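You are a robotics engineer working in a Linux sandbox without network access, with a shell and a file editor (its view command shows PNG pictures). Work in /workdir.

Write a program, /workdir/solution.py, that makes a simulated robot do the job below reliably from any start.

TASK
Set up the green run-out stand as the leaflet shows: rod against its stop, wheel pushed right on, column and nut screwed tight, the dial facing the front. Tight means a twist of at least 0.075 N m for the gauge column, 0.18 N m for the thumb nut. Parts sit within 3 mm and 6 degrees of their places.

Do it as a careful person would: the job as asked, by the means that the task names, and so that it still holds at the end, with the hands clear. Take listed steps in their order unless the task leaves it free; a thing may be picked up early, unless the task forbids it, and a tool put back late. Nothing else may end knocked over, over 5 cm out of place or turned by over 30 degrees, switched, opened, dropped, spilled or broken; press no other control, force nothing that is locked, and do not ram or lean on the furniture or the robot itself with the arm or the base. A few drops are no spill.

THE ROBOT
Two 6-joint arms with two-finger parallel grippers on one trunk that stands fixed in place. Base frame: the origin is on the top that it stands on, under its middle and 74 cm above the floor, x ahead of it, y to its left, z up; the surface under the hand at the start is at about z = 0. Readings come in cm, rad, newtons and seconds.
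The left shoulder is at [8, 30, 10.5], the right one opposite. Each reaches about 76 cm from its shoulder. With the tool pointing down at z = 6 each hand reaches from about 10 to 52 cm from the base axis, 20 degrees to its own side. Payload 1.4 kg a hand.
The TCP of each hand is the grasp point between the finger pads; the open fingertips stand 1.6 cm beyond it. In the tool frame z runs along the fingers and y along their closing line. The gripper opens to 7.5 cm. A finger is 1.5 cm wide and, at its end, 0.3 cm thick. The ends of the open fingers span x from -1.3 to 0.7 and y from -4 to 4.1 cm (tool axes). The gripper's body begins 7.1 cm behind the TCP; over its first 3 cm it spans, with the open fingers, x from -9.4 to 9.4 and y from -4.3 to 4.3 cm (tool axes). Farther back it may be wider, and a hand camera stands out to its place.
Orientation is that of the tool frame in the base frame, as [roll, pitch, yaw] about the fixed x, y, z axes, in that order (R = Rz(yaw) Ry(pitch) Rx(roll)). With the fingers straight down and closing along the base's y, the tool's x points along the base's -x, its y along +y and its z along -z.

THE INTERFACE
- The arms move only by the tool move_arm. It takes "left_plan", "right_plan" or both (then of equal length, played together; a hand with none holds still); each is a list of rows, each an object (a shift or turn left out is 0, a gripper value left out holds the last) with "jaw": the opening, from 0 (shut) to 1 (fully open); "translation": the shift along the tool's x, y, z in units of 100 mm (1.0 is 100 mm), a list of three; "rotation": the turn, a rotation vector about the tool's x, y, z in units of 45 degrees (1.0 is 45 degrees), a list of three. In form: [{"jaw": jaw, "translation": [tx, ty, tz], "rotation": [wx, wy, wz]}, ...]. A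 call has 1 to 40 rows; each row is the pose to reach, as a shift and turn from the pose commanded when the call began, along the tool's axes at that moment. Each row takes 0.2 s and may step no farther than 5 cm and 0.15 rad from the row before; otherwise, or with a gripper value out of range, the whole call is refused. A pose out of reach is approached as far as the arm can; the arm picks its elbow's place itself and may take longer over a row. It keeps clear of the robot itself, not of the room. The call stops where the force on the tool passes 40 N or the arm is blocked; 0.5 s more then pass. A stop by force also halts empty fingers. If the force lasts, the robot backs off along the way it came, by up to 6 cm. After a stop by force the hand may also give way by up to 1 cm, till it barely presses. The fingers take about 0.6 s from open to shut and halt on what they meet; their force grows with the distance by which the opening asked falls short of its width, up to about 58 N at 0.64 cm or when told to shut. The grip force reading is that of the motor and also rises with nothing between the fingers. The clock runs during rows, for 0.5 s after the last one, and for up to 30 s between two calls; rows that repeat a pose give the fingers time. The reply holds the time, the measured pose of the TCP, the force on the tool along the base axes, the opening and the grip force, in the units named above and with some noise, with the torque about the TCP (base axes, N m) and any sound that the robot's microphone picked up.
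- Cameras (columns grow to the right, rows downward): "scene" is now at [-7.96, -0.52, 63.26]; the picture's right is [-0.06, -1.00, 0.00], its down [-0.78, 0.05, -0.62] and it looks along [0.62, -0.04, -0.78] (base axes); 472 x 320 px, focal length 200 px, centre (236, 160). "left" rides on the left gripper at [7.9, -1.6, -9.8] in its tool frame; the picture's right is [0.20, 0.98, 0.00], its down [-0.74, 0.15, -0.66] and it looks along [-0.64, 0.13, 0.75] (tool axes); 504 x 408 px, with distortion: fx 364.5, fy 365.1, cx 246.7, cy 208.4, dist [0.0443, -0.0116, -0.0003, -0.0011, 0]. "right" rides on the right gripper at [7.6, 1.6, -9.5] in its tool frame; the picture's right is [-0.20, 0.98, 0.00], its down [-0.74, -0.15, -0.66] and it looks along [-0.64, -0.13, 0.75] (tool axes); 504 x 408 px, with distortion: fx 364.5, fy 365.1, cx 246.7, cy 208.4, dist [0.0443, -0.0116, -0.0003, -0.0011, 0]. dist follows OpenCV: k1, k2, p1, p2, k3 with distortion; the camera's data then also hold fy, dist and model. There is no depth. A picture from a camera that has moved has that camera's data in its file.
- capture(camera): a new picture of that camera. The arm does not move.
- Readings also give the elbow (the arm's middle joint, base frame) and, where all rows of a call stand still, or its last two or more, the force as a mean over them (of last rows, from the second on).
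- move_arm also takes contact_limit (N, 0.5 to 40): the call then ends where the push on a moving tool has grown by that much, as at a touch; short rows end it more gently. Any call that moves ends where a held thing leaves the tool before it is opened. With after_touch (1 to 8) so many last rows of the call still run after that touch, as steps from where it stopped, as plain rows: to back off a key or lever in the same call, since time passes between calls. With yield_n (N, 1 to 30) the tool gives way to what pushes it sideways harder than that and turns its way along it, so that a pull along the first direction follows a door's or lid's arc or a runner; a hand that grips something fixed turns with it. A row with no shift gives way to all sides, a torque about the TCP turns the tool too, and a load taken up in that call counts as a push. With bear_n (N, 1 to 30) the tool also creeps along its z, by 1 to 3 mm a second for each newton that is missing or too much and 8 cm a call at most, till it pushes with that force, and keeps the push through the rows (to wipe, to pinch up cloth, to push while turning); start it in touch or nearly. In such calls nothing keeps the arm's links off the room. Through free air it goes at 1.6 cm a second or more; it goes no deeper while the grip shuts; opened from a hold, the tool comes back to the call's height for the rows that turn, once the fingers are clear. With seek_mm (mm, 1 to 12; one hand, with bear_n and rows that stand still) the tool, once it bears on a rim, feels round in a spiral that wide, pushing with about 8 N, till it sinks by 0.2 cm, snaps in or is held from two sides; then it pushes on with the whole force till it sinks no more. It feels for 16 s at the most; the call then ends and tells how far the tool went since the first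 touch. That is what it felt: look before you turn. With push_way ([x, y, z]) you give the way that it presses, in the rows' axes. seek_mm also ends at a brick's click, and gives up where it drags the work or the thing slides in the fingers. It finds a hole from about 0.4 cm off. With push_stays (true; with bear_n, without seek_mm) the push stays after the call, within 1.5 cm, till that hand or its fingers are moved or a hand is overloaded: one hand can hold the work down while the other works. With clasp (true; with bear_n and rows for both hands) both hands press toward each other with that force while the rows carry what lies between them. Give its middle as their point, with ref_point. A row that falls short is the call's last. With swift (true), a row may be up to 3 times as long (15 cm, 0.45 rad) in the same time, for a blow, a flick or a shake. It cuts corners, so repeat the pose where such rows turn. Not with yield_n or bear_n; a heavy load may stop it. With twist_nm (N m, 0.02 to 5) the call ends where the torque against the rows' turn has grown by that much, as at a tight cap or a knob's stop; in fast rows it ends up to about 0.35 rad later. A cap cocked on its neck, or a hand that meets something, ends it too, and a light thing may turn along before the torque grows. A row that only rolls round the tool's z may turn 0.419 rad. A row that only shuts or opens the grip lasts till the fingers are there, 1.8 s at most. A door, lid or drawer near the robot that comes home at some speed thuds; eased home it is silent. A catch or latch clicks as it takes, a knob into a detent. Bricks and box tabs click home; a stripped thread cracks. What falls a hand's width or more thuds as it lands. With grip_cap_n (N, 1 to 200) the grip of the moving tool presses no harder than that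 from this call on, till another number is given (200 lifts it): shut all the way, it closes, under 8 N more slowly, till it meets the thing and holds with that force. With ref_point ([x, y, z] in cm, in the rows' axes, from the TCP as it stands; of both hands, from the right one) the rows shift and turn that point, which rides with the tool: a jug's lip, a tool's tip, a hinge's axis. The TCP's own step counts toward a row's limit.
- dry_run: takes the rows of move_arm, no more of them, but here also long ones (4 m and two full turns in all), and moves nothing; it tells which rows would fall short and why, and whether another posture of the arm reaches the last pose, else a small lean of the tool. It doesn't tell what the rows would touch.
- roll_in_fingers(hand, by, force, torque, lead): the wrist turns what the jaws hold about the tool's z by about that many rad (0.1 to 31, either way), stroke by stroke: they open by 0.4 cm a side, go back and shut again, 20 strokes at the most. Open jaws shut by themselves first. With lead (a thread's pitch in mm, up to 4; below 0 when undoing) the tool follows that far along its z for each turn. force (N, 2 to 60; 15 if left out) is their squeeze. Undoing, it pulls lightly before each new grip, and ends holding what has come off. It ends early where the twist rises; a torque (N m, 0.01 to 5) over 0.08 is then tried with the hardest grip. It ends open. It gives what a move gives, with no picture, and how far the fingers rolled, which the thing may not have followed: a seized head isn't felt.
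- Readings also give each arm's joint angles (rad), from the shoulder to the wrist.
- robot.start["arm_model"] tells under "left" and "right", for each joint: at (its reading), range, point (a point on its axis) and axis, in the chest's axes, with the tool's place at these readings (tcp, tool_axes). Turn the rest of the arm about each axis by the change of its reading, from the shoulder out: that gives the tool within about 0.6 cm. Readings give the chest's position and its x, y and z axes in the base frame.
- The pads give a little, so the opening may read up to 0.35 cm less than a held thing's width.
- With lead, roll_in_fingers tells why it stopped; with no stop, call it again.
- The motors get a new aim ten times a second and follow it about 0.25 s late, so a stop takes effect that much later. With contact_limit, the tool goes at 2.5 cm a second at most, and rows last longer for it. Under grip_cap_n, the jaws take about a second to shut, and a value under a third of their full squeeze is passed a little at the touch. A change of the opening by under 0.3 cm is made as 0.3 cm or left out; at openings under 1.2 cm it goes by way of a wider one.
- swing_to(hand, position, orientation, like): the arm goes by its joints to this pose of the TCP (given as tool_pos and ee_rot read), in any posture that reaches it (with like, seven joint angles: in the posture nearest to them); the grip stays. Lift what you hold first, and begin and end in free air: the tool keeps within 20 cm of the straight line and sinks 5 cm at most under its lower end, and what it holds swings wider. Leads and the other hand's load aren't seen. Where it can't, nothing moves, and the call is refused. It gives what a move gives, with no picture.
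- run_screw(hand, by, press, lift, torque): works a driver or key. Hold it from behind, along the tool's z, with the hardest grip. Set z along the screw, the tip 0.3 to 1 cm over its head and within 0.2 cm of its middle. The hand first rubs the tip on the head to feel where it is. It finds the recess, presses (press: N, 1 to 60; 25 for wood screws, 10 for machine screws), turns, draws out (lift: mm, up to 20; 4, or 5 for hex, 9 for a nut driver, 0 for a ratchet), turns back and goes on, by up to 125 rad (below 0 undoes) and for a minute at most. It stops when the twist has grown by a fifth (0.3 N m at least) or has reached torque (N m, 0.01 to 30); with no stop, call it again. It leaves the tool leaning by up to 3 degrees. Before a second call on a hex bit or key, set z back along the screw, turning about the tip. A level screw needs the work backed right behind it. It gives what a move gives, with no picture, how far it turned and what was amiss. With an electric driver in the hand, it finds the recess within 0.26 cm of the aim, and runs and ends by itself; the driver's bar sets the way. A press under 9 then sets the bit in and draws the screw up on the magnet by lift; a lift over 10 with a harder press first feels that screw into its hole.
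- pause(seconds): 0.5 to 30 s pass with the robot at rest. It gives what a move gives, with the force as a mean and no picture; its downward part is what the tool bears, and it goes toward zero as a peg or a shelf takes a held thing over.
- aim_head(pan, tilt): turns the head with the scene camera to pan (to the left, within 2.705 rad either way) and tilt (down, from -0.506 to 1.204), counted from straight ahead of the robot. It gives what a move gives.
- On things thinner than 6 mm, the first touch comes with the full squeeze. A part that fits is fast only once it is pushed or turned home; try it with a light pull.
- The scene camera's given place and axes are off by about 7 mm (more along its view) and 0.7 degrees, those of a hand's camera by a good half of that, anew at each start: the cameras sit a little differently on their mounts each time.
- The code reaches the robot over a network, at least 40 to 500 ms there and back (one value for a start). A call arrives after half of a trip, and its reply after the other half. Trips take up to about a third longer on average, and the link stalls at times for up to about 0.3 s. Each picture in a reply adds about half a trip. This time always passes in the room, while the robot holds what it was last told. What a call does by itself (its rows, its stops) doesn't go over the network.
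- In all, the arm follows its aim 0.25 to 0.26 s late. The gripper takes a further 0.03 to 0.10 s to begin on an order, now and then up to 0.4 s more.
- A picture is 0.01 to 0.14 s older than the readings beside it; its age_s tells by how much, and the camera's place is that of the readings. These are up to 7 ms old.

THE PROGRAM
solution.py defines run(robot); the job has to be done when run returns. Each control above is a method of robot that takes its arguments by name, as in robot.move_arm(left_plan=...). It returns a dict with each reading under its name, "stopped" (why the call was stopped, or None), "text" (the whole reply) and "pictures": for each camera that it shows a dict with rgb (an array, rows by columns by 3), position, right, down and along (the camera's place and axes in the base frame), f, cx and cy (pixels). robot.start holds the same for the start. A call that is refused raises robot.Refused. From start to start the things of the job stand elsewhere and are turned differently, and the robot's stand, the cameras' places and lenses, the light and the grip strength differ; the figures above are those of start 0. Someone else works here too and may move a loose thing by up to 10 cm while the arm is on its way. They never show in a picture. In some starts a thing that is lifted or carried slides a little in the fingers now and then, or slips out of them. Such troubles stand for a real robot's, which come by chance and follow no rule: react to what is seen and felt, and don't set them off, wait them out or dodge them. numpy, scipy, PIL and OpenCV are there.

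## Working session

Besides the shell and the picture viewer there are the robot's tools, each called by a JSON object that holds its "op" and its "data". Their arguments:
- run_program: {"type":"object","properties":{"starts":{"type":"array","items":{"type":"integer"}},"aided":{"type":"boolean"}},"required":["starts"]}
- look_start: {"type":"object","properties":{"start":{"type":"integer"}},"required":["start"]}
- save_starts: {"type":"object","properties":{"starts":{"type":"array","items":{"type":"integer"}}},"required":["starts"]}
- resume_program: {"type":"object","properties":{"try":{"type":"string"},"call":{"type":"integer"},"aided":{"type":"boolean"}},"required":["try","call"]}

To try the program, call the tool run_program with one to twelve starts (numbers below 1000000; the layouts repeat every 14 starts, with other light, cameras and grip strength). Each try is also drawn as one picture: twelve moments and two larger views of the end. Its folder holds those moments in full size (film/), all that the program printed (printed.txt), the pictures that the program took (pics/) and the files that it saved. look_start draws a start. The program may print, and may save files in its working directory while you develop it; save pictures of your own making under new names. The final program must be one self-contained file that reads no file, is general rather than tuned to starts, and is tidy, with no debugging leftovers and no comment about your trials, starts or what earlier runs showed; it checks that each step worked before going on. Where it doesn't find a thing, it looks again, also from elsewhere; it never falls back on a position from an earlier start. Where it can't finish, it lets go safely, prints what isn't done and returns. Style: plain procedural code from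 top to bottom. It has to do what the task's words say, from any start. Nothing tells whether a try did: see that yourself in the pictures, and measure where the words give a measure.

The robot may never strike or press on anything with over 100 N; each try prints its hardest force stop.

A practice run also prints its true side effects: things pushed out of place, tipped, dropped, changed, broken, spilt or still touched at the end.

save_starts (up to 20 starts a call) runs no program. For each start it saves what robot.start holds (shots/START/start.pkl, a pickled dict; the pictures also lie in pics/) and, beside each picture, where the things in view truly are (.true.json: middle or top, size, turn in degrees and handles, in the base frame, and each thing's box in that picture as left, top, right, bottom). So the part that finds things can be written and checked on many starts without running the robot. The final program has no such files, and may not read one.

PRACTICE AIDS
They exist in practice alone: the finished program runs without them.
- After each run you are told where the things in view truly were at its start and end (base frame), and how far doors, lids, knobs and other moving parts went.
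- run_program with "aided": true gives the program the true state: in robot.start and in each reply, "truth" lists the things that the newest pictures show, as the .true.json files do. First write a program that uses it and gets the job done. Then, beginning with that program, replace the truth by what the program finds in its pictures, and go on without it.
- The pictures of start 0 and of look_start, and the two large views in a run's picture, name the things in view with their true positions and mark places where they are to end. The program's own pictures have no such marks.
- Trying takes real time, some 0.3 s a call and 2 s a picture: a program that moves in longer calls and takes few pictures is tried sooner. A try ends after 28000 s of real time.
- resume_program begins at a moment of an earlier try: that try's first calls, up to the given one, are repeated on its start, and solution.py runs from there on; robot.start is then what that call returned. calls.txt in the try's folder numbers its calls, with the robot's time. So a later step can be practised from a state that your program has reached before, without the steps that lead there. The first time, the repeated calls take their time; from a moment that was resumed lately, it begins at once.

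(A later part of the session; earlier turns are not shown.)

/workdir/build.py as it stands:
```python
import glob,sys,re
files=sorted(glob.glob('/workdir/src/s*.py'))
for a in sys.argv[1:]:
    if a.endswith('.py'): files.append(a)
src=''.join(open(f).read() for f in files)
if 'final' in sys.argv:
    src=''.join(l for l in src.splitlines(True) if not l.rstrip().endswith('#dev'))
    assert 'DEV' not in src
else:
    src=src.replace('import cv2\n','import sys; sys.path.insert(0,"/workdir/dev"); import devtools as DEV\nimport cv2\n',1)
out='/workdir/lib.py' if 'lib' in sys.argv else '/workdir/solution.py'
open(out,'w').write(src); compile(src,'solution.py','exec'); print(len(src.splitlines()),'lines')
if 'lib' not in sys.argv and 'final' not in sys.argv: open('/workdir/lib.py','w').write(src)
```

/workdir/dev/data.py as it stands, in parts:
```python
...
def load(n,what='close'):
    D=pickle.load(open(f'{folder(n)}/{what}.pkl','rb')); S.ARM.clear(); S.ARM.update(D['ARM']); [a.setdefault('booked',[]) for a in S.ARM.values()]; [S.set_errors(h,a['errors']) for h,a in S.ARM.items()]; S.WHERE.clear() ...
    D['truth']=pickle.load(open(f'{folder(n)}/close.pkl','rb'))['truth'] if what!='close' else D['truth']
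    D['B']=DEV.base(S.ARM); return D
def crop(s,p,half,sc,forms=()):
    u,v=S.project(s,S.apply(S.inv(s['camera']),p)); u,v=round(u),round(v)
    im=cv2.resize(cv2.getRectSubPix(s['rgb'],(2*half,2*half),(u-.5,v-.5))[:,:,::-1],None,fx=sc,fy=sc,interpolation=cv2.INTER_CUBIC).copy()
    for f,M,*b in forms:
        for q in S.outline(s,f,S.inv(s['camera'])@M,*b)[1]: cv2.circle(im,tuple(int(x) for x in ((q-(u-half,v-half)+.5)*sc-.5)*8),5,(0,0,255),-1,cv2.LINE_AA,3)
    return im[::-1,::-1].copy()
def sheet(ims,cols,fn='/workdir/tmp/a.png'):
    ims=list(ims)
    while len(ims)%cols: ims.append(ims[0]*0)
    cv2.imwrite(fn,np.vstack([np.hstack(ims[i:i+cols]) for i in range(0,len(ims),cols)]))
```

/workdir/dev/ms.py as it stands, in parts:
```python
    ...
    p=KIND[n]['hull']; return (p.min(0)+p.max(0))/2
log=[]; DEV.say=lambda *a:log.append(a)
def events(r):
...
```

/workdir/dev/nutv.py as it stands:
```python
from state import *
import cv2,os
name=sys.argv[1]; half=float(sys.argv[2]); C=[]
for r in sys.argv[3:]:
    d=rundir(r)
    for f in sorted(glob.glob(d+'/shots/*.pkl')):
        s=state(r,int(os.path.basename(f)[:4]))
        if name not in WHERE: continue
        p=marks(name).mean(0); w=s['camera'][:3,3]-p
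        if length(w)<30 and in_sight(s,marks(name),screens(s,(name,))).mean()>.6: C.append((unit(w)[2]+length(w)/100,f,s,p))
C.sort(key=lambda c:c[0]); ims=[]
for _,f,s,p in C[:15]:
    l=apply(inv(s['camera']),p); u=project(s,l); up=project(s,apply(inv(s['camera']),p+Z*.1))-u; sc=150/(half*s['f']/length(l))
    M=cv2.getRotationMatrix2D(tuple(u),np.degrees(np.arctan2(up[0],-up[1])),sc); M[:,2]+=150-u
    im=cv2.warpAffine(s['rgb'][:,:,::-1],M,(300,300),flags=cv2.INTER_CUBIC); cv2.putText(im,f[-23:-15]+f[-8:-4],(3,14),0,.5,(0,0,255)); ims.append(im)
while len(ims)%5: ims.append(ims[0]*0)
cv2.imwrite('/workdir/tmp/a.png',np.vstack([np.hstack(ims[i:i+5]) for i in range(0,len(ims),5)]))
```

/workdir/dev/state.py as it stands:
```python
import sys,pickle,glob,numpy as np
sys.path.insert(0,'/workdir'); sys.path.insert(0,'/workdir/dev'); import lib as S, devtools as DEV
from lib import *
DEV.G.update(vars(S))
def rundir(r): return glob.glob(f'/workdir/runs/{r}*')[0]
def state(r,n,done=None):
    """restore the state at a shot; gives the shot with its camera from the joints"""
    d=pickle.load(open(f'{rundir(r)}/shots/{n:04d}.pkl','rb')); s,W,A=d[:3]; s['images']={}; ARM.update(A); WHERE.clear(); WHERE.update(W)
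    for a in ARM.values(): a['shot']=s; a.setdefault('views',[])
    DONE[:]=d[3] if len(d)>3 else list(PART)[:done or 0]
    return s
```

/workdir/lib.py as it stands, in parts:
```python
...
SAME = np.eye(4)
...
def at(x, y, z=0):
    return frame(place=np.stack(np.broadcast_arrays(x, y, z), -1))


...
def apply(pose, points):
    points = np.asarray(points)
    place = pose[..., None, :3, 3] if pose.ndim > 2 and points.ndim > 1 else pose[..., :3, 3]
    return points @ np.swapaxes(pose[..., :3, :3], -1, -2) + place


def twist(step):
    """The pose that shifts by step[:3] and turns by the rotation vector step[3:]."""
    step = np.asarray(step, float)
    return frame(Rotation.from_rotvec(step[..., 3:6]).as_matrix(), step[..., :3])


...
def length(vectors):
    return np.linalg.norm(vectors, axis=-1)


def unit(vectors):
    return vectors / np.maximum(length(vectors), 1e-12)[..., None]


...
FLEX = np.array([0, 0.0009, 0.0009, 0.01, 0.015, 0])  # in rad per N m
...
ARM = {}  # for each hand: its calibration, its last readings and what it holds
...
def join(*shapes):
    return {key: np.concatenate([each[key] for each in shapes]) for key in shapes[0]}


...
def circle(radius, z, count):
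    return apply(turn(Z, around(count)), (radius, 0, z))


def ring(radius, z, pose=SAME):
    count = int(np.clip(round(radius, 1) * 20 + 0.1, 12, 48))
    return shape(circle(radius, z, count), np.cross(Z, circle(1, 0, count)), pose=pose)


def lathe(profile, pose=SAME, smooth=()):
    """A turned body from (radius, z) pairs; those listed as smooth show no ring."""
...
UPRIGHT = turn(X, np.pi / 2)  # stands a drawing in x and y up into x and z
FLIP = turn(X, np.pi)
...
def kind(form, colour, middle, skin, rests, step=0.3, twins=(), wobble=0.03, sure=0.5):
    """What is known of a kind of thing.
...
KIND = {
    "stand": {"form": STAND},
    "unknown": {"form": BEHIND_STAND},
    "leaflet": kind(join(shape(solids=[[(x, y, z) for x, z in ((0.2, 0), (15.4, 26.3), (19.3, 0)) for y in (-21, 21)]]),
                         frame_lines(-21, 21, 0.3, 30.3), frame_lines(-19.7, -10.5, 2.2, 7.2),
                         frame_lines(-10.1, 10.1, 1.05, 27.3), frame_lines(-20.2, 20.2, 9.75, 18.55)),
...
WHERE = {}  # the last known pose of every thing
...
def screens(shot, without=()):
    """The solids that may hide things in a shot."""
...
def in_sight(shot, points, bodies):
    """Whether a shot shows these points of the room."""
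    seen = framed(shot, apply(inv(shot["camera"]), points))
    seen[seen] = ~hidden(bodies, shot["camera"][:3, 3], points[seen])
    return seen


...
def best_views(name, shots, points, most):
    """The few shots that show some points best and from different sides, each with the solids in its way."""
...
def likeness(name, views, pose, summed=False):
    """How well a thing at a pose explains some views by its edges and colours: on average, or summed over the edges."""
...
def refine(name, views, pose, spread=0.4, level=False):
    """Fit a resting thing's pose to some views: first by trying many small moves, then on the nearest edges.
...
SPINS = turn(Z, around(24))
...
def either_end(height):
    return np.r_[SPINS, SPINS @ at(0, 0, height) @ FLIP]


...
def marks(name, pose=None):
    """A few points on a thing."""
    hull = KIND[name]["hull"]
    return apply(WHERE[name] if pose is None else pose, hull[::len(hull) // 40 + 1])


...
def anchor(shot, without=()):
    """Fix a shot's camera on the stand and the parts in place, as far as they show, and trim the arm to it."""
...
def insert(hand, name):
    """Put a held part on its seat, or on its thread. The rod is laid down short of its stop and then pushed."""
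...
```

```bash
cd /workdir && cat dev/pl.py dev/det.py dev/ba.py dev/harness.py; df -h /workdir | tail -1; free -m
```

```text
from data import *; import time
DEV.say=lambda *a:None; DEV.keep=lambda *a,**k:None
out=[]
def pick(name,step):
    h=step['hand']; A=S.ARM[h]; A.update(grip=S.PART[name]['grips'][step['grip']],width=S.PART[name]['widths'][step['grip']],holds=name)
    out.append(f"{name[:3]}:{h[0]}{step['cost']:.1f}/{np.degrees(np.arccos(-step['tool'][2,2])):.0f}")
def put_down(h,name,place): S.WHERE[name]=place; S.ARM[h]['holds']=None; out[-1]+='+'
def insert(h,name):
    if S.engaged(name): return
    c,T=S.seat_options(h,name,np.zeros(1),S.held(h)); out[-1]+=f">{np.degrees(np.arccos(-T[0,2,2])):.0f}"
    S.WHERE[name]=S.spun(name,S.goal_of(name)[0],T[0]@S.ARM[h]['grip'])
def screw(h,name):
    a,b=S.stroke(h,S.WHERE[name]); out[-1]+=f"s{b-a:.1f}"; S.TIGHT.append(name)
def drive(h,path,**k):
    S.WHERE['dial']=S.tool_at(h,path[-1])@S.ARM[h]['grip']
def swivel(h):
    sw(h) if False else None
    goal=S.goal_of('dial')[0]; pose=S.spun('dial',goal,S.WHERE['dial']); w=S.untwist(S.inv(pose)@goal)[5]+2*np.pi*np.array([0,-1,1]); p=np.clip(w,*S.stroke(h,pose)); a=p[abs(w-p).argmin()]
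    S.WHERE['dial']=pose@S.turn(S.Z,a); out[-1]+=f"t{w[0]:.1f}/{a:.1f}"
def release(h): S.ARM[h].update(holds=None,booked=[])
S.look=lambda n:None; S.park=lambda h:None; S.pick=pick; S.put_down=put_down; S.insert=insert; S.screw=screw; S.swivel=swivel; S.release=release; S.let_go=release; S.print=lambda *a:out.append('!')
for n in [int(a) for a in sys.argv[1:] if a.isdigit()]:
    D=load(n,'survey'); S.WHERE.update(pickle.load(open(f'/workdir/tmp/det{n}.pkl','rb'))); out.clear(); S.DONE.clear(); S.TIGHT.clear()
    for A in S.ARM.values(): A['q']=np.array([-0.8,-0.35,1.45,1.3,np.pi/2,0])
    t=time.process_time()
    try: S.assemble()
    except S.Trouble as e: out.append(str(e))
    print(n,' '.join(out),f'{time.process_time()-t:.0f}s',flush=True)
from data import *; import time
NAMES=['leaflet','cradle','board','vee','second vee','stop','wheel','rod','sleeve','nut','dial','arm','column']
def centre(name,M):
    h=S.KIND[name]['hull']; 
    if name=='leaflet': return S.apply(M,(9.65,0,13.3))
    return S.apply(M,(h.min(0)+h.max(0))/2)
if __name__=='__main__':
  if '-v' not in sys.argv: DEV.say=lambda *a:None
  only=[a for a in sys.argv[1:] if a in NAMES]; LOG=[]; ident=S.identify
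  def spy(*a,**k): r=ident(*a,**k); LOG.append(r); return r
  S.identify=spy
  for n in [int(a) for a in sys.argv[1:] if a.isdigit()]:
    D=load(n,'survey'); out=[]; t=time.process_time()
    if only: S.WHERE.update(pickle.load(open(f'/workdir/tmp/det{n}.pkl','rb')))
    for name in only or NAMES:
        S.WHERE.pop(name,0); LOG.clear(); sc,M=S.detect(name,D['shots']); 
        if M is None: out.append(f'{name}:NONE'); continue
        T=[DEV.true_box(D['truth'][k],D['B'])[:3,3] for k in (('vee','vee2') if 'vee' in name else (name,)) if k in D['truth']]
        err=lambda M:min([S.length(centre(name,M)-t_) for t_ in T],default=-1); e=err(M); bad=max([l for l,P in LOG if err(P)>5],default=0)
        out.append(f"{name[:3]} {sc*100:.0f}"+(f"({bad*100:.0f})" if bad else '')+(f"!!{e:.0f}" if e>4 else ''))
        if e<5: S.WHERE[name]=M
    print(n,' '.join(out),f'{time.process_time()-t:.0f}s',flush=True); pickle.dump(dict(S.WHERE),open(f'/workdir/tmp/det{n}.pkl','wb'))
from data import *
from lib import *
M={
'vee':(dict(L=2.8,H=4.6,m=1.9,a=2.7,T=2.6),lambda g:vee(g['L'],g['H'],g['m'],g['a'],g['T'])),
'stop':(dict(rs=.45,hs=1.5,r=.8,hc=4.9,rc=.62,h=5.1),lambda g:lathe([(g['rs'],0),(g['rs'],g['hs']),(g['r'],g['hs']),(g['r'],g['hc']),(g['rc'],g['h'])])),
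'rod':(dict(r=.6,hs=21.5,rs=.4,hc=23.7,rc=.2,h=24),lambda g:lathe([(g['r'],0),(g['r'],g['hs']),(g['rs'],g['hs']),(g['rs'],g['hc']),(g['rc'],g['h'])],smooth=(3,))),
'wheel':(dict(r=2,t=.9,c=.1,b=.47,h=.9),lambda g:join(lathe([(g['r']-g['c'],-g['t']),(g['r'],g['c']-g['t']),(g['r'],g['t']-g['c']),(g['r']-g['c'],g['t'])]),*[ring(g[r],z) for r in 'bh' for z in(-g['t'],g['t'])])),
'column':(dict(R=1.3,hc=2,r=.6,h1=8,h2=8.2,rt=.38,h=10.2,b=.42),lambda g:join(lathe([(g['R'],0),(g['R'],g['hc']),(g['r'],g['hc']),(g['r'],g['h1']),(g['rt'],g['h2']),(g['rt'],g['h'])]),ring(g['b'],0))),
'sleeve':(dict(r=1.3,h=5,b=.63),lambda g:join(lathe([(g['r'],0),(g['r'],g['h'])]),ring(g['b'],g['h']))),
'nut':(dict(r=1.4,h=1.6,b=.45),lambda g:join(lathe([(g['r'],0),(g['r'],g['h'])]),ring(g['b'],g['h']))),
'arm':(dict(x0=-8.2,x1=5.9,w=1.1,h=1.4,xd=-7,xp=4.6,r0=.63,rd=.45,rp=.35),lambda g:join(box(g['x0'],g['x1'],-g['w'],g['w'],0,g['h']),*[ring(r,z,at(x,0)) for z in (0,g['h']) for x,r in((g['xd'],g['rd']),(0,g['r0']),(g['xp'],g['rp']))])),
'dial':(dict(rb=2.43,back=-1,r=2.6,zb=-.83,bz=.88,R=2.66,front=1.02,rc=.28,hc=3.4,rp=.15,zp=-7.6,zs=-5.9,z2=-5.7,rs=.39,zk=-3,rk=.7,zk2=-2.55),lambda g:join(lathe([(g['rb'],g['back']),(g['r'],g['zb']),(g['r'],g['bz'])],FACE),ring(g['R'],g['front'],FACE),lathe([(g['rc'],2.6),(g['rc'],g['hc'])],smooth=(0,)),lathe([(g['rp'],g['zp']),(g['rp'],g['zs']),(g['rs'],g['z2']),(g['rs'],g['zk']),(g['rk'],g['zk']),(g['rk'],g['zk2'])],smooth=(0,1)))),
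'board':(dict(hx=6.5,hy=4,h=1,c=.2,x1=-4,r1=1.1,h1=2.6,b1=.58,x2=3.2,r2=.9,h2=5.6,b2=.45),lambda g:join(slab(0,g['hx'],g['hy'],g['h'],g['c']),lathe([(g['r1'],1),(g['r1'],g['h1'])],at(g['x1'],0)),ring(g['b1'],g['h1'],at(g['x1'],0)),lathe([(g['r2'],1),(g['r2'],g['h2'])],at(g['x2'],0)),ring(g['b2'],g['h2'],at(g['x2'],0)))),
'cradle':(dict(hx=6,hy=10,h=1,c=.15,L=2.5,H=3.3,m=1.95,a=1.37,T=2.2,x=-3.2,y=-4,l=1.1,H2=3.2,m2=.85,a2=2.35,t=1,x2=3.5,y2=7),lambda g:join(slab(0,g['hx'],g['hy'],g['h'],g['c']),vee(g['L'],g['H'],g['m'],g['a'],g['T'],at(g['x'],g['y']),1),*[vee(g['l'],g['H2'],g['m2'],g['a2'],g['t'],at(g['x2'],y),1) for y in(-g['y2'],g['y2'])])),
}
def views(name,least):
    V=[]
    for n in range(14):
        D=load(n); S.WHERE.update(pickle.load(open(f'/workdir/tmp/det{n}.pkl','rb'))); L=[s for s in D['shots'] if s['tag']==name]; k=name
        if name=='vee': k=min(('vee','second vee'),key=lambda k:length(WHERE[k][:3,3]-DEV.true_box(D['truth']['vee'],D['B'])[:3,3]))
        if not L: continue
        l,P=identify(k,L,[WHERE[k]]*3) if k in WHERE else (0,None)
        if l<least: l,P=max((l,P),detect(k,L,DEV.true_box(D['truth'][name],D['B'])[:2,3],7),key=lambda e:e[0])
        print(n,round(l,2),end='; ')
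        if l>least: V+=[dict(s=s,P=P,x=np.zeros(6),b=screens(s,(k,))) for s in L]
    print(); return V
def ba(V,g,mk,fixed=(),its=(3,3,2,2)):
    keys=[k for k in g if k not in fixed]; g={k:v+.0037 for k,v in g.items()}; pr=np.diag(1/np.square([.12]*3+[.02]*3))
    for reach in its:
        f=mk(g); pert=[mk(dict(g,**{k:g[k]+1e-4})) for k in keys]; A=np.eye(len(keys))*10.; b=np.zeros(len(keys)); keep=[]; rs=[]
        for v in V:
            s=v['s']; P=inv(s['camera'])@v['P']@twist(v['x']); eye=inv(P)[:3,3]; pts,uv,n=outline(s,f,P,v['b']); al=edges(f,eye)[0]
            if len(pts)<10: keep.append(None); continue
            idx=length(pts[:,None]-al).argmin(1); off,gg=nearest_edges(s,uv,n,reach); r=-off; w=np.minimum(gg/8,1)/(1+(r/max(reach/3,.6))**2)**2; rs.append(r[gg>0])
            d=lambda P2,q:((project(s,apply(P2,q))-uv)*n).sum(1)/1e-4
            Jp=np.stack([d(P@twist(1e-4*e),pts) for e in np.eye(6)],1); Q=[edges(m,eye)[0] for m in pert]; Jg=np.stack([d(P,q[idx]) if len(q)==len(al) else 0*r for q in Q],1)
            Hp=np.linalg.inv(Jp.T@(Jp*w[:,None])+pr); Hx=Jp.T@(Jg*w[:,None]); bp=Jp.T@(w*r)+pr@v['x']
            A+=Jg.T@(Jg*w[:,None])-Hx.T@Hp@Hx; b+=Jg.T@(w*r)-Hx.T@Hp@bp; keep.append((Hp,Hx,bp))
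        dg=-np.linalg.solve(A,b); g=dict(g,**{k:g[k]+x for k,x in zip(keys,dg)})
        for v,k in zip(V,keep):
            if k: v['x']=v['x']-k[0]@(k[2]+k[1]@dg)
    print('med',np.median(np.abs(np.concatenate(rs))).round(2),{k:round(float(v),2) for k,v in g.items()},flush=True); return g
if __name__=='__main__':
    DEV.say=lambda *a:None
    for a in sys.argv[1:]:
        name,least,*fixed=a.split(','); print(name); V=views(name,float(least)); g=ba(V,*M[name],fixed); f=M[name][1](g); h=KIND[name]['hull']
        sheet([crop(v['s'],apply(v['P'],(h.min(0)+h.max(0))/2),100,2,[(f,v['P']@twist(v['x']),v['b'])]) for v in V[::max(len(V)//8,1)][:8]],4,f'/workdir/tmp/ba_{name}.png')
import pickle, numpy as np, time
from kin import *
class Log:
    def __init__(s, robot):
        s.r=robot; s.last=robot.start; s.shots=[]; s.cmd={h:pose(robot.start,h) for h in SIDE}
    def swing(s,h,M,verbose=True):
        t0=s.last['time']
        try:
            r=s.r.swing_to(hand=h,position=[float(x) for x in M[:3,3]],orientation=[float(x) for x in Rot.from_matrix(M[:3,:3]).as_euler('xyz')],like=[float(x) for x in q7(ik(h,M))])
        except s.r.Refused as e:
            print('refused',e); return None
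        s.last=r; s.cmd[h]=M
        if verbose: print('swing',h,np.round(M[:3,3],1),'dt',round(r['time']-t0,1),'dq',np.round(q6(r,h)-ik(h,M),3),'dp',np.round(pose(r,h)[:3,3]-M[:3,3],2),r['stopped'])
        return r
    def go(s,h,M,jaw=None,step=3,hold=1,verbose=True,**kw):
        D=inv(s.cmd[h])@M; t=D[:3,3]; w=Rot.from_matrix(D[:3,:3]).as_rotvec()
        n=int(max(np.linalg.norm(t)/step,np.linalg.norm(w)/0.12))+1
        rows=[dict(translation=[float(x) for x in t*k/n/10],rotation=[float(x) for x in w*k/n/(np.pi/4)]) for k in range(1,n+1)]
        rows+=[dict(rows[-1]) for _ in range(hold)]
        if jaw is not None:
            for x in rows: x['jaw']=jaw
        t0=s.last['time']
        r=s.r.move_arm(**{h+'_plan':rows},**kw); s.last=r; s.cmd[h]=M
        if verbose: print('go',h,np.round(M[:3,3],2),'dt',round(r['time']-t0,1),'dq',np.round(q6(r,h)-ik(h,M),3),'dp',np.round(pose(r,h)[:3,3]-M[:3,3],2),r['stopped'],r[h+'_ft_force'],r[h+'_torque'],r[h+'_grip_width'])
        return r
    def snap(s,cam,tag=''):
        r=s.r.capture(camera=cam)
        s.shots.append(dict(cam=cam,tag=tag,pic=r['pictures'][cam],read={k:v for k,v in s.last.items() if k not in('pictures','arm_model')},truth=r.get('truth'),cmd=dict(s.cmd)))
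        return r['pictures'][cam]
    def save(s): pickle.dump(s.shots,open('shots.pkl','wb'))
def mount(h): 
    s=SIDE[h]; return T(np.array([[0.203*s,-0.738,-0.643],[0.979,0.153*s,0.133*s],[0,-0.657,0.754]]),(7.8,-1.6*s,-9.8))
def view(h,P,R,d,px=(0,-0.18)):
    m=mount(h); ray=np.array([px[0],px[1],1.]); ray/=np.linalg.norm(ray)
    return T(R,np.array(P)-R@(m[:3,3]+m[:3,:3]@ray*d))
/dev/vda        252G  4.9G   77G   7% /
               total        used        free      shared  buff/cache   available
Mem:            3984         356        3225          13         636        3627
Swap:              0           0           0
```

```bash
cd /workdir/dev && export OMP_NUM_THREADS=1 OPENBLAS_NUM_THREADS=1 && cat data.py && cd .. && python build.py lib && cd dev && python nutv.py nut 2.4 032_start1 032_start3 031_start0 030_start0
```

```text
import sys,glob,pickle,numpy as np,cv2
sys.path.insert(0,'/workdir'); sys.path.insert(0,'/workdir/dev'); import lib as S, devtools as DEV
def folder(n): return [d for d in glob.glob(f'/workdir/runs/0[01][019]_start{n}') if glob.glob(d+'/close.pkl')][0]
def load(n,what='close'):
    D=pickle.load(open(f'{folder(n)}/{what}.pkl','rb')); S.ARM.clear(); S.ARM.update(D['ARM']); [a.setdefault('booked',[]) for a in S.ARM.values()]; [S.set_errors(h,a['errors']) for h,a in S.ARM.items()]; S.WHERE.clear(); S.WHERE['stand']=S.SAME; S.RECENT.clear()
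    D['truth']=pickle.load(open(f'{folder(n)}/close.pkl','rb'))['truth'] if what!='close' else D['truth']
    D['B']=DEV.base(S.ARM); return D
def crop(s,p,half,sc,forms=()):
    u,v=S.project(s,S.apply(S.inv(s['camera']),p)); u,v=round(u),round(v)
    im=cv2.resize(cv2.getRectSubPix(s['rgb'],(2*half,2*half),(u-.5,v-.5))[:,:,::-1],None,fx=sc,fy=sc,interpolation=cv2.INTER_CUBIC).copy()
    for f,M,*b in forms:
        for q in S.outline(s,f,S.inv(s['camera'])@M,*b)[1]: cv2.circle(im,tuple(int(x) for x in ((q-(u-half,v-half)+.5)*sc-.5)*8),5,(0,0,255),-1,cv2.LINE_AA,3)
    return im[::-1,::-1].copy()
def sheet(ims,cols,fn='/workdir/tmp/a.png'):
    ims=list(ims)
    while len(ims)%cols: ims.append(ims[0]*0)
    cv2.imwrite(fn,np.vstack([np.hstack(ims[i:i+cols]) for i in range(0,len(ims),cols)]))
1961 lines
```

View /workdir/tmp/a.png

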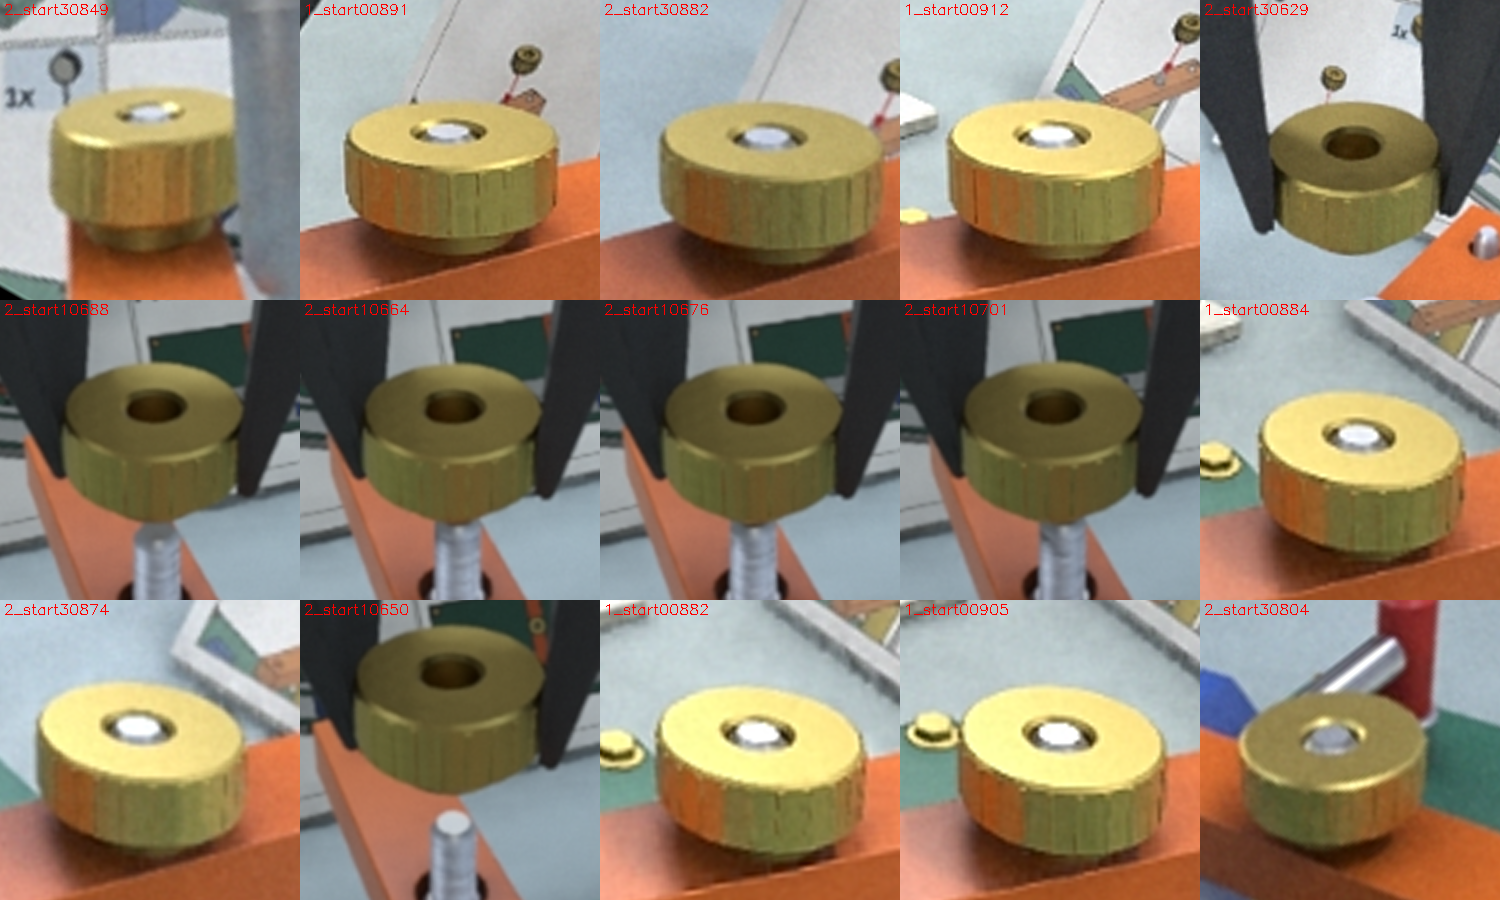

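```bash
cd /workdir/dev && export OMP_NUM_THREADS=1 OPENBLAS_NUM_THREADS=1 && cat > nutba.py <<'E'
from state import *
import os,ba
from data import sheet,crop
DEV.say=lambda *a:None; S.FLEX[:]=0
V=[]
for r in ('032_start3','031_start0'):
    d=rundir(r)
    for f in sorted(glob.glob(d+'/shots/*.pkl')):
        s=state(r,int(os.path.basename(f)[:4]))
        if 'nut' not in WHERE or length(WHERE['nut'][:3,3]-(7,0,10.8))>.4 and length(WHERE['nut'][:3,3]-(7,0,12.4))>.3 or any(a['holds']=='nut' for a in ARM.values()): continue
        P=at(7,0,10.8); p=apply(P,.8*Z); w=s['camera'][:3,3]-p
        if length(w)<28 and in_sight(s,marks('nut'),screens(s,('nut',))).mean()>.7:
            anchor(s,('nut',)); V.append(dict(s=s,P=P,x=np.zeros(6),b=screens(s,('nut',))))
print(len(V))
mk=lambda g:join(lathe([(g['rh'],0),(g['rh'],g['hh']),(g['r']-g['c0'],g['hh']),(g['r'],g['hh']+g['c0']),(g['r'],g['h']-g['c']),(g['r']-g['c'],g['h'])],smooth=(1,3,5)),ring(g['b'],g['h']))
g=ba.ba(V,dict(rh=.9,hh=.5,r=1.4,h=1.6,c=.1,c0=.08,b=.5),mk,(),(4,4,3,3,2,2))
print(np.mean([v['x'] for v in V],0),np.std([v['x'] for v in V],0))
f=mk(g); sheet([crop(v['s'],apply(v['P'],.8*Z),45,4,[(f,v['P']@twist(v['x']),v['b'])]) for v in V[::max(len(V)//12,1)][:12]],4)
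E
python nutba.py
```

```text
14
med 0.41 {'rh': 0.87, 'hh': 0.53, 'r': 1.39, 'h': 1.55, 'c': 0.03, 'c0': -0.01, 'b': 0.49}
[ 0.019 -0.018  0.004  0.002  0.002 -0.   ] [0.021 0.023 0.032 0.006 0.003 0.   ]
```

View /workdir/tmp/a.png

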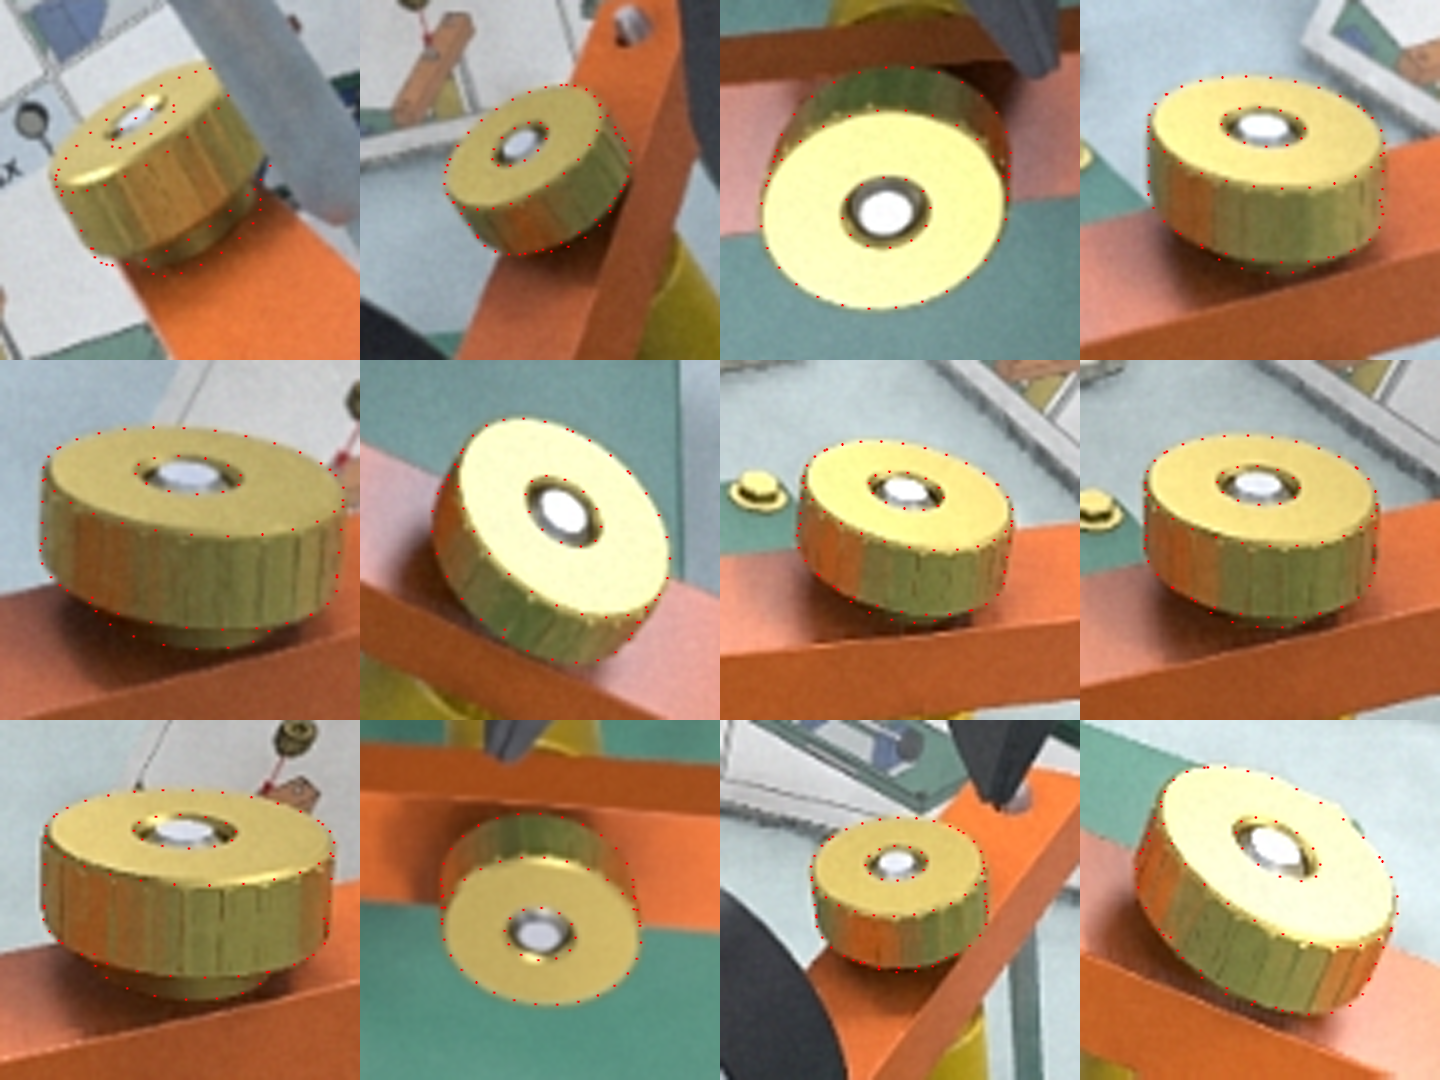

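```bash
cd /workdir && export OMP_NUM_THREADS=1 OPENBLAS_NUM_THREADS=1 && python - <<'E'
import sys; sys.path.insert(0,'tmp'); from sub import sub
sub('s3','''    "nut": kind(join(lathe([(1.4, 0), (1.4, 1.6)]), ring(0.43, 0), ring(0.43, 1.6)), "yellow", (0, 0, 0.8),
                [("yellow", circle(0.95, 0.8, 8), 0 * Z)], [SAME, UPRIGHT]),''','''    "nut": kind(join(lathe([(0.87, 0), (0.87, 0.53), (1.39, 0.53), (1.39, 1.57)]), ring(0.48, 0), ring(0.48, 1.57)),
                "yellow", (0, 0, 1.05), [("yellow", circle(0.95, 1.05, 8), 0 * Z)], [SAME, FLIP, UPRIGHT],
                twins=[at(0, 0, 1.57) @ FLIP]),''')
sub('s8a','''([((0, 0, 0.8), Y, 2.8, 0), ((0, 0, 0.8), Z, 1.6, 0)], either_end(1.6), at(7, 0, 10.8)''','''([((0, 0, 1.05), Y, 2.8, 0), ((0, 0, 0.78), Z, 1.57, 0.5)], SPINS, at(7, 0, 10.8)''')
E
python build.py lib; cd dev; cat > nut2.py <<'E'
from data import *
from lib import *
DEV.say=lambda *a:None; S.FLEX[:]=0
ims=[]
for n in range(14):
    D=load(n); S.WHERE.update(pickle.load(open(f'/workdir/tmp/det{n}.pkl','rb'))); L=[s for s in D['shots'] if s['tag']=='nut']
    p=WHERE['nut'][:3,3]; p=apply(WHERE['nut'],.8*Z)
    out=[]
    for P in (at(p[0],p[1],0),at(p[0],p[1],1.57)@FLIP):
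        v=best_views('nut',L,apply(P,KIND['nut']['hull'][::4]),5); Q=refine('nut',v,P); out.append((round(likeness('nut',v,Q),2),Q))
    print(n,len(L),[(o[0],o[1][:3,3].round(2)) for o in out])
    s=min(L,key=lambda s:unit(s['camera'][:3,3]-p)[2]); ims.append(crop(s,p,40,3.5,[(KIND['nut']['form'],out[0][1])]))
sheet(ims,5)
E
python nut2.py
```

```text
1962 lines
0 2 [(np.float64(0.8), array([ -0.58, -24.94,   0.33])), (np.float64(0.49), array([ -0.54, -24.9 ,   1.79]))]
1 2 [(np.float64(0.75), array([ -1.88, -24.31,   0.09])), (np.float64(0.41), array([ -1.81, -24.27,   1.62]))]
2 2 [(np.float64(0.7), array([ -2.86, -26.84,   0.22])), (np.float64(0.41), array([ -2.97, -26.99,   1.85]))]
3 2 [(np.float64(0.76), array([-10.47, -16.19,   0.  ])), (np.float64(0.42), array([-10.55, -15.88,   1.75]))]
4 2 [(np.float64(0.81), array([-10.55, -12.74,   0.01])), (np.float64(0.43), array([-10.54, -12.78,   1.52]))]
5 2 [(np.float64(0.8), array([-10.78, -19.53,   0.1 ])), (np.float64(0.48), array([-10.91, -19.61,   1.71]))]
6 2 [(np.float64(0.8), array([ -5.57, -25.43,   0.04])), (np.float64(0.46), array([ -5.58, -25.53,   1.75]))]
7 2 [(np.float64(0.76), array([-10.25,  -8.74,  -0.05])), (np.float64(0.5), array([-10.27,  -8.7 ,   2.03]))]
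8 2 [(np.float64(0.77), array([-14.69, -16.11,   0.03])), (np.float64(0.42), array([-14.71, -15.77,   1.79]))]
9 2 [(np.float64(0.69), array([-13.16, -10.7 ,   0.07])), (np.float64(0.49), array([-13.13, -10.72,   1.75]))]
10 2 [(np.float64(0.73), array([ -9.67, -14.  ,   0.11])), (np.float64(0.35), array([ -9.73, -13.96,   1.66]))]
11 2 [(np.float64(0.56), array([-11.53, -13.25,  -0.07])), (np.float64(0.36), array([-11.52, -13.24,   2.04]))]
12 2 [(np.float64(0.8), array([  8.93, -22.49,   0.  ])), (np.float64(0.45), array([  8.88, -22.68,   1.73]))]
13 2 [(np.float64(0.79), array([  4.14, -21.52,   0.09])), (np.float64(0.47), array([  4.06, -21.66,   1.95]))]
```

View /workdir/tmp/a.png

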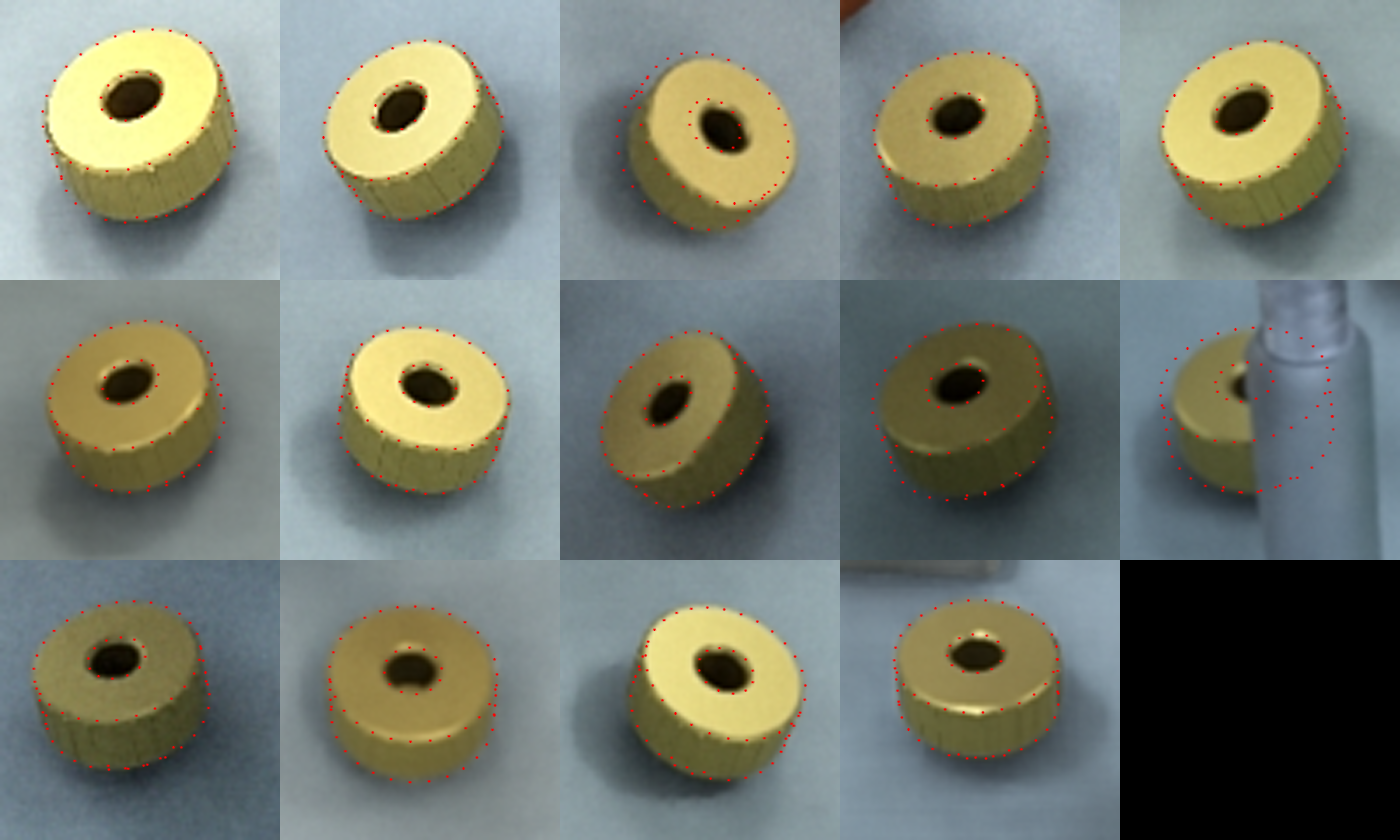

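```bash
cd /workdir/dev && export OMP_NUM_THREADS=1 OPENBLAS_NUM_THREADS=1 && sed -i 's/^log=\[\]; DEV.say/if any(a.startswith("03") and a[2] in "012" for a in sys.argv): S.FLEX[:]=0\nlog=[]; DEV.say/' ms.py && time python ms.py 032_start1 032_start2 032_start3 032_start4 032_start5 | tee ../tmp/ms0.txt
```

```text
1 110 vee        2 0.75 moved [0.03 0.01] err [0.02 0.06 0.03] [(0.75, 0.11), (0.71, 0.11)]
1 240 second vee 2 0.78 moved [0.29 0.  ] err [ 0.03 -0.03 -0.05] [(0.78, 0.19), (0.74, 0.19)]
1 276 stop       2 0.62 moved [0.11 0.01] err [-0.01 -0.01 -0.02] [(0.62, 0.09), (0.58, 0.1)]
1 309 rod        2 0.6 moved [0.31 0.  ] err [-0.01 -0.2  -0.01] [(0.6, 0.21), (0.59, 0.66)]
1 349 rod        2 0.68 moved [0.52 0.09] err [-0.17  0.65 -0.12] [(0.45, 0.07), (0.68, 0.57)]
1 382 wheel      1 0.61 moved [0.23 0.  ] err [ 0.03 -0.02  0.04] [(0.61, 0.06), (0.59, 0.06)]
1 417 column     1 0.33 moved [0.17 0.01] err [-0.17 -0.39  0.08] [(0.33, 0.04), (0.32, 0.09)]
1 447 column     2 0.55 moved [0.16 0.02] err [ 0.01  0.06 -0.02] [(0.55, 0.13), (0.51, 0.14)]
1 567 sleeve     2 0.66 moved [0.45 0.01] err [-0.04  0.01 -0.05] [(0.59, 0.21), (0.66, 0.4)]
1 607 arm        2 0.79 moved [0.17 0.01] err [ 0.   -0.02 -0.02] [(0.79, 0.12), (0.73, 0.14)]
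1 651 nut        2 0.55 moved [0.54 0.03] err [-0.06  0.05  0.01] [(0.33, 0.04), (0.55, 0.55)]
1 665 nut        2 0.53 moved [0.52 0.01] err [-0.06 -0.03  0.02] [(0.05, 0.06), (0.53, 0.55)]
1 677 nut        2 0.48 moved [0.53 0.04] err [ 0.02 -0.09  0.1 ] [(0.05, 0.04), (0.48, 0.61)]
1 689 nut        2 0.48 moved [0.57 0.01] err [ 0.   -0.06  0.09] [(0.11, 0.08), (0.48, 0.57)]
1 702 nut        2 0.54 moved [0.5  0.01] err [-0.09 -0.13  0.11] [(0.1, 0.06), (0.54, 0.52)]
2 115 vee        2 0.71 moved [0.05 0.02] err [-0.02  0.04  0.01] [(0.71, 0.03), (0.67, 0.03)]
3 118 vee        2 0.71 moved [0.12 0.01] err [ 0.01  0.   -0.04] [(0.71, 0.12), (0.67, 0.12)]
3 195 second vee 2 0.61 moved [0.28 0.02] err [ 0.03  0.01 -0.01] [(0.61, 0.24), (0.56, 0.24)]
3 230 stop       2 0.63 moved [0.1  0.02] err [ 0.04  0.03 -0.03] [(0.63, 0.01), (0.6, 0.02)]
3 264 rod        2 0.71 moved [0.33 0.01] err [-0.02  0.21 -0.03] [(0.71, 0.25), (0.65, 0.34)]
3 305 wheel      1 0.52 moved [0.22 0.  ] err [-0.01 -0.01  0.03] [(0.43, 0.01), (0.52, 0.09)]
3 342 column     1 0.62 moved [0.05 0.01] err [ 0.02 -0.06 -0.08] [(0.62, 0.05), (0.58, 0.05)]
3 368 column     1 0.46 moved [0.08 0.  ] err [ 0.05 -0.09  0.01] [(0.46, 0.07), (0.42, 0.12)]
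3 398 column     2 0.52 moved [0.16 0.01] err [ 0.02  0.03 -0.  ] [(0.52, 0.09), (0.48, 0.09)]
3 525 sleeve     2 0.66 moved [0.22 0.02] err [ 0.01 -0.06 -0.06] [(0.66, 0.11), (0.62, 0.12)]
3 568 arm        1 0.63 moved [0.02 0.  ] err [ 0.07 -0.21  0.03] [(0.63, 0.02), (0.59, 0.02)]
3 595 arm        2 0.67 moved [0.17 0.01] err [-0.11 -0.02  0.01] [(0.67, 0.09), (0.63, 0.08)]
3 630 nut        2 0.24 moved [0.36 0.04] err [ 0.07 -0.04  0.44] [(0.14, 0.1), (0.24, 0.53)]
3 818 dial       1 0.32 moved [0.05 0.01] err [ 0.2  -0.33  0.02] [(0.32, 0.04), (0.3, 0.05)]
3 850 dial       2 0.44 moved [0.06 0.02] err [0.18 0.09 0.16] [(0.44, 0.07), (0.36, 0.09)]
3 883 dial       2 0.46 moved [0.16 0.03] err [ 0.13 -0.02  0.01] [(0.46, 0.12), (0.42, 0.24)]
4 122 vee        2 0.74 moved [0.34 0.04] err [0.03 0.04 0.03] [(0.74, 0.27), (0.69, 0.26)]
4 157 second vee 2 0.74 moved [0.03 0.01] err [0.06 0.05 0.03] [(0.74, 0.03), (0.7, 0.02)]
4 189 stop       2 0.65 moved [0.1  0.02] err [-0.03  0.02  0.04] [(0.65, 0.07), (0.63, 0.1)]
4 224 rod        1 0.67 moved [0.29 0.  ] err [ 0.24 -0.01 -0.24] [(0.67, 0.04), (0.6, 0.46)]
5 106 vee        2 0.6 moved [0.14 0.  ] err [-0.04 -0.01  0.03] [(0.6, 0.02), (0.56, 0.02)]
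5 148 second vee 2 0.63 moved [0.17 0.01] err [-0.    0.06 -0.  ] [(0.63, 0.07), (0.59, 0.07)]
5 181 stop       2 0.59 moved [0.25 0.01] err [ 0.03  0.01 -0.04] [(0.59, 0.02), (0.54, 0.02)]
5 220 rod        2 0.77 moved [0.19 0.01] err [-0.07 -0.01 -0.03] [(0.65, 0.04), (0.77, 0.12)]
real	0m5.509s
user	0m5.316s
sys	0m0.185s
```

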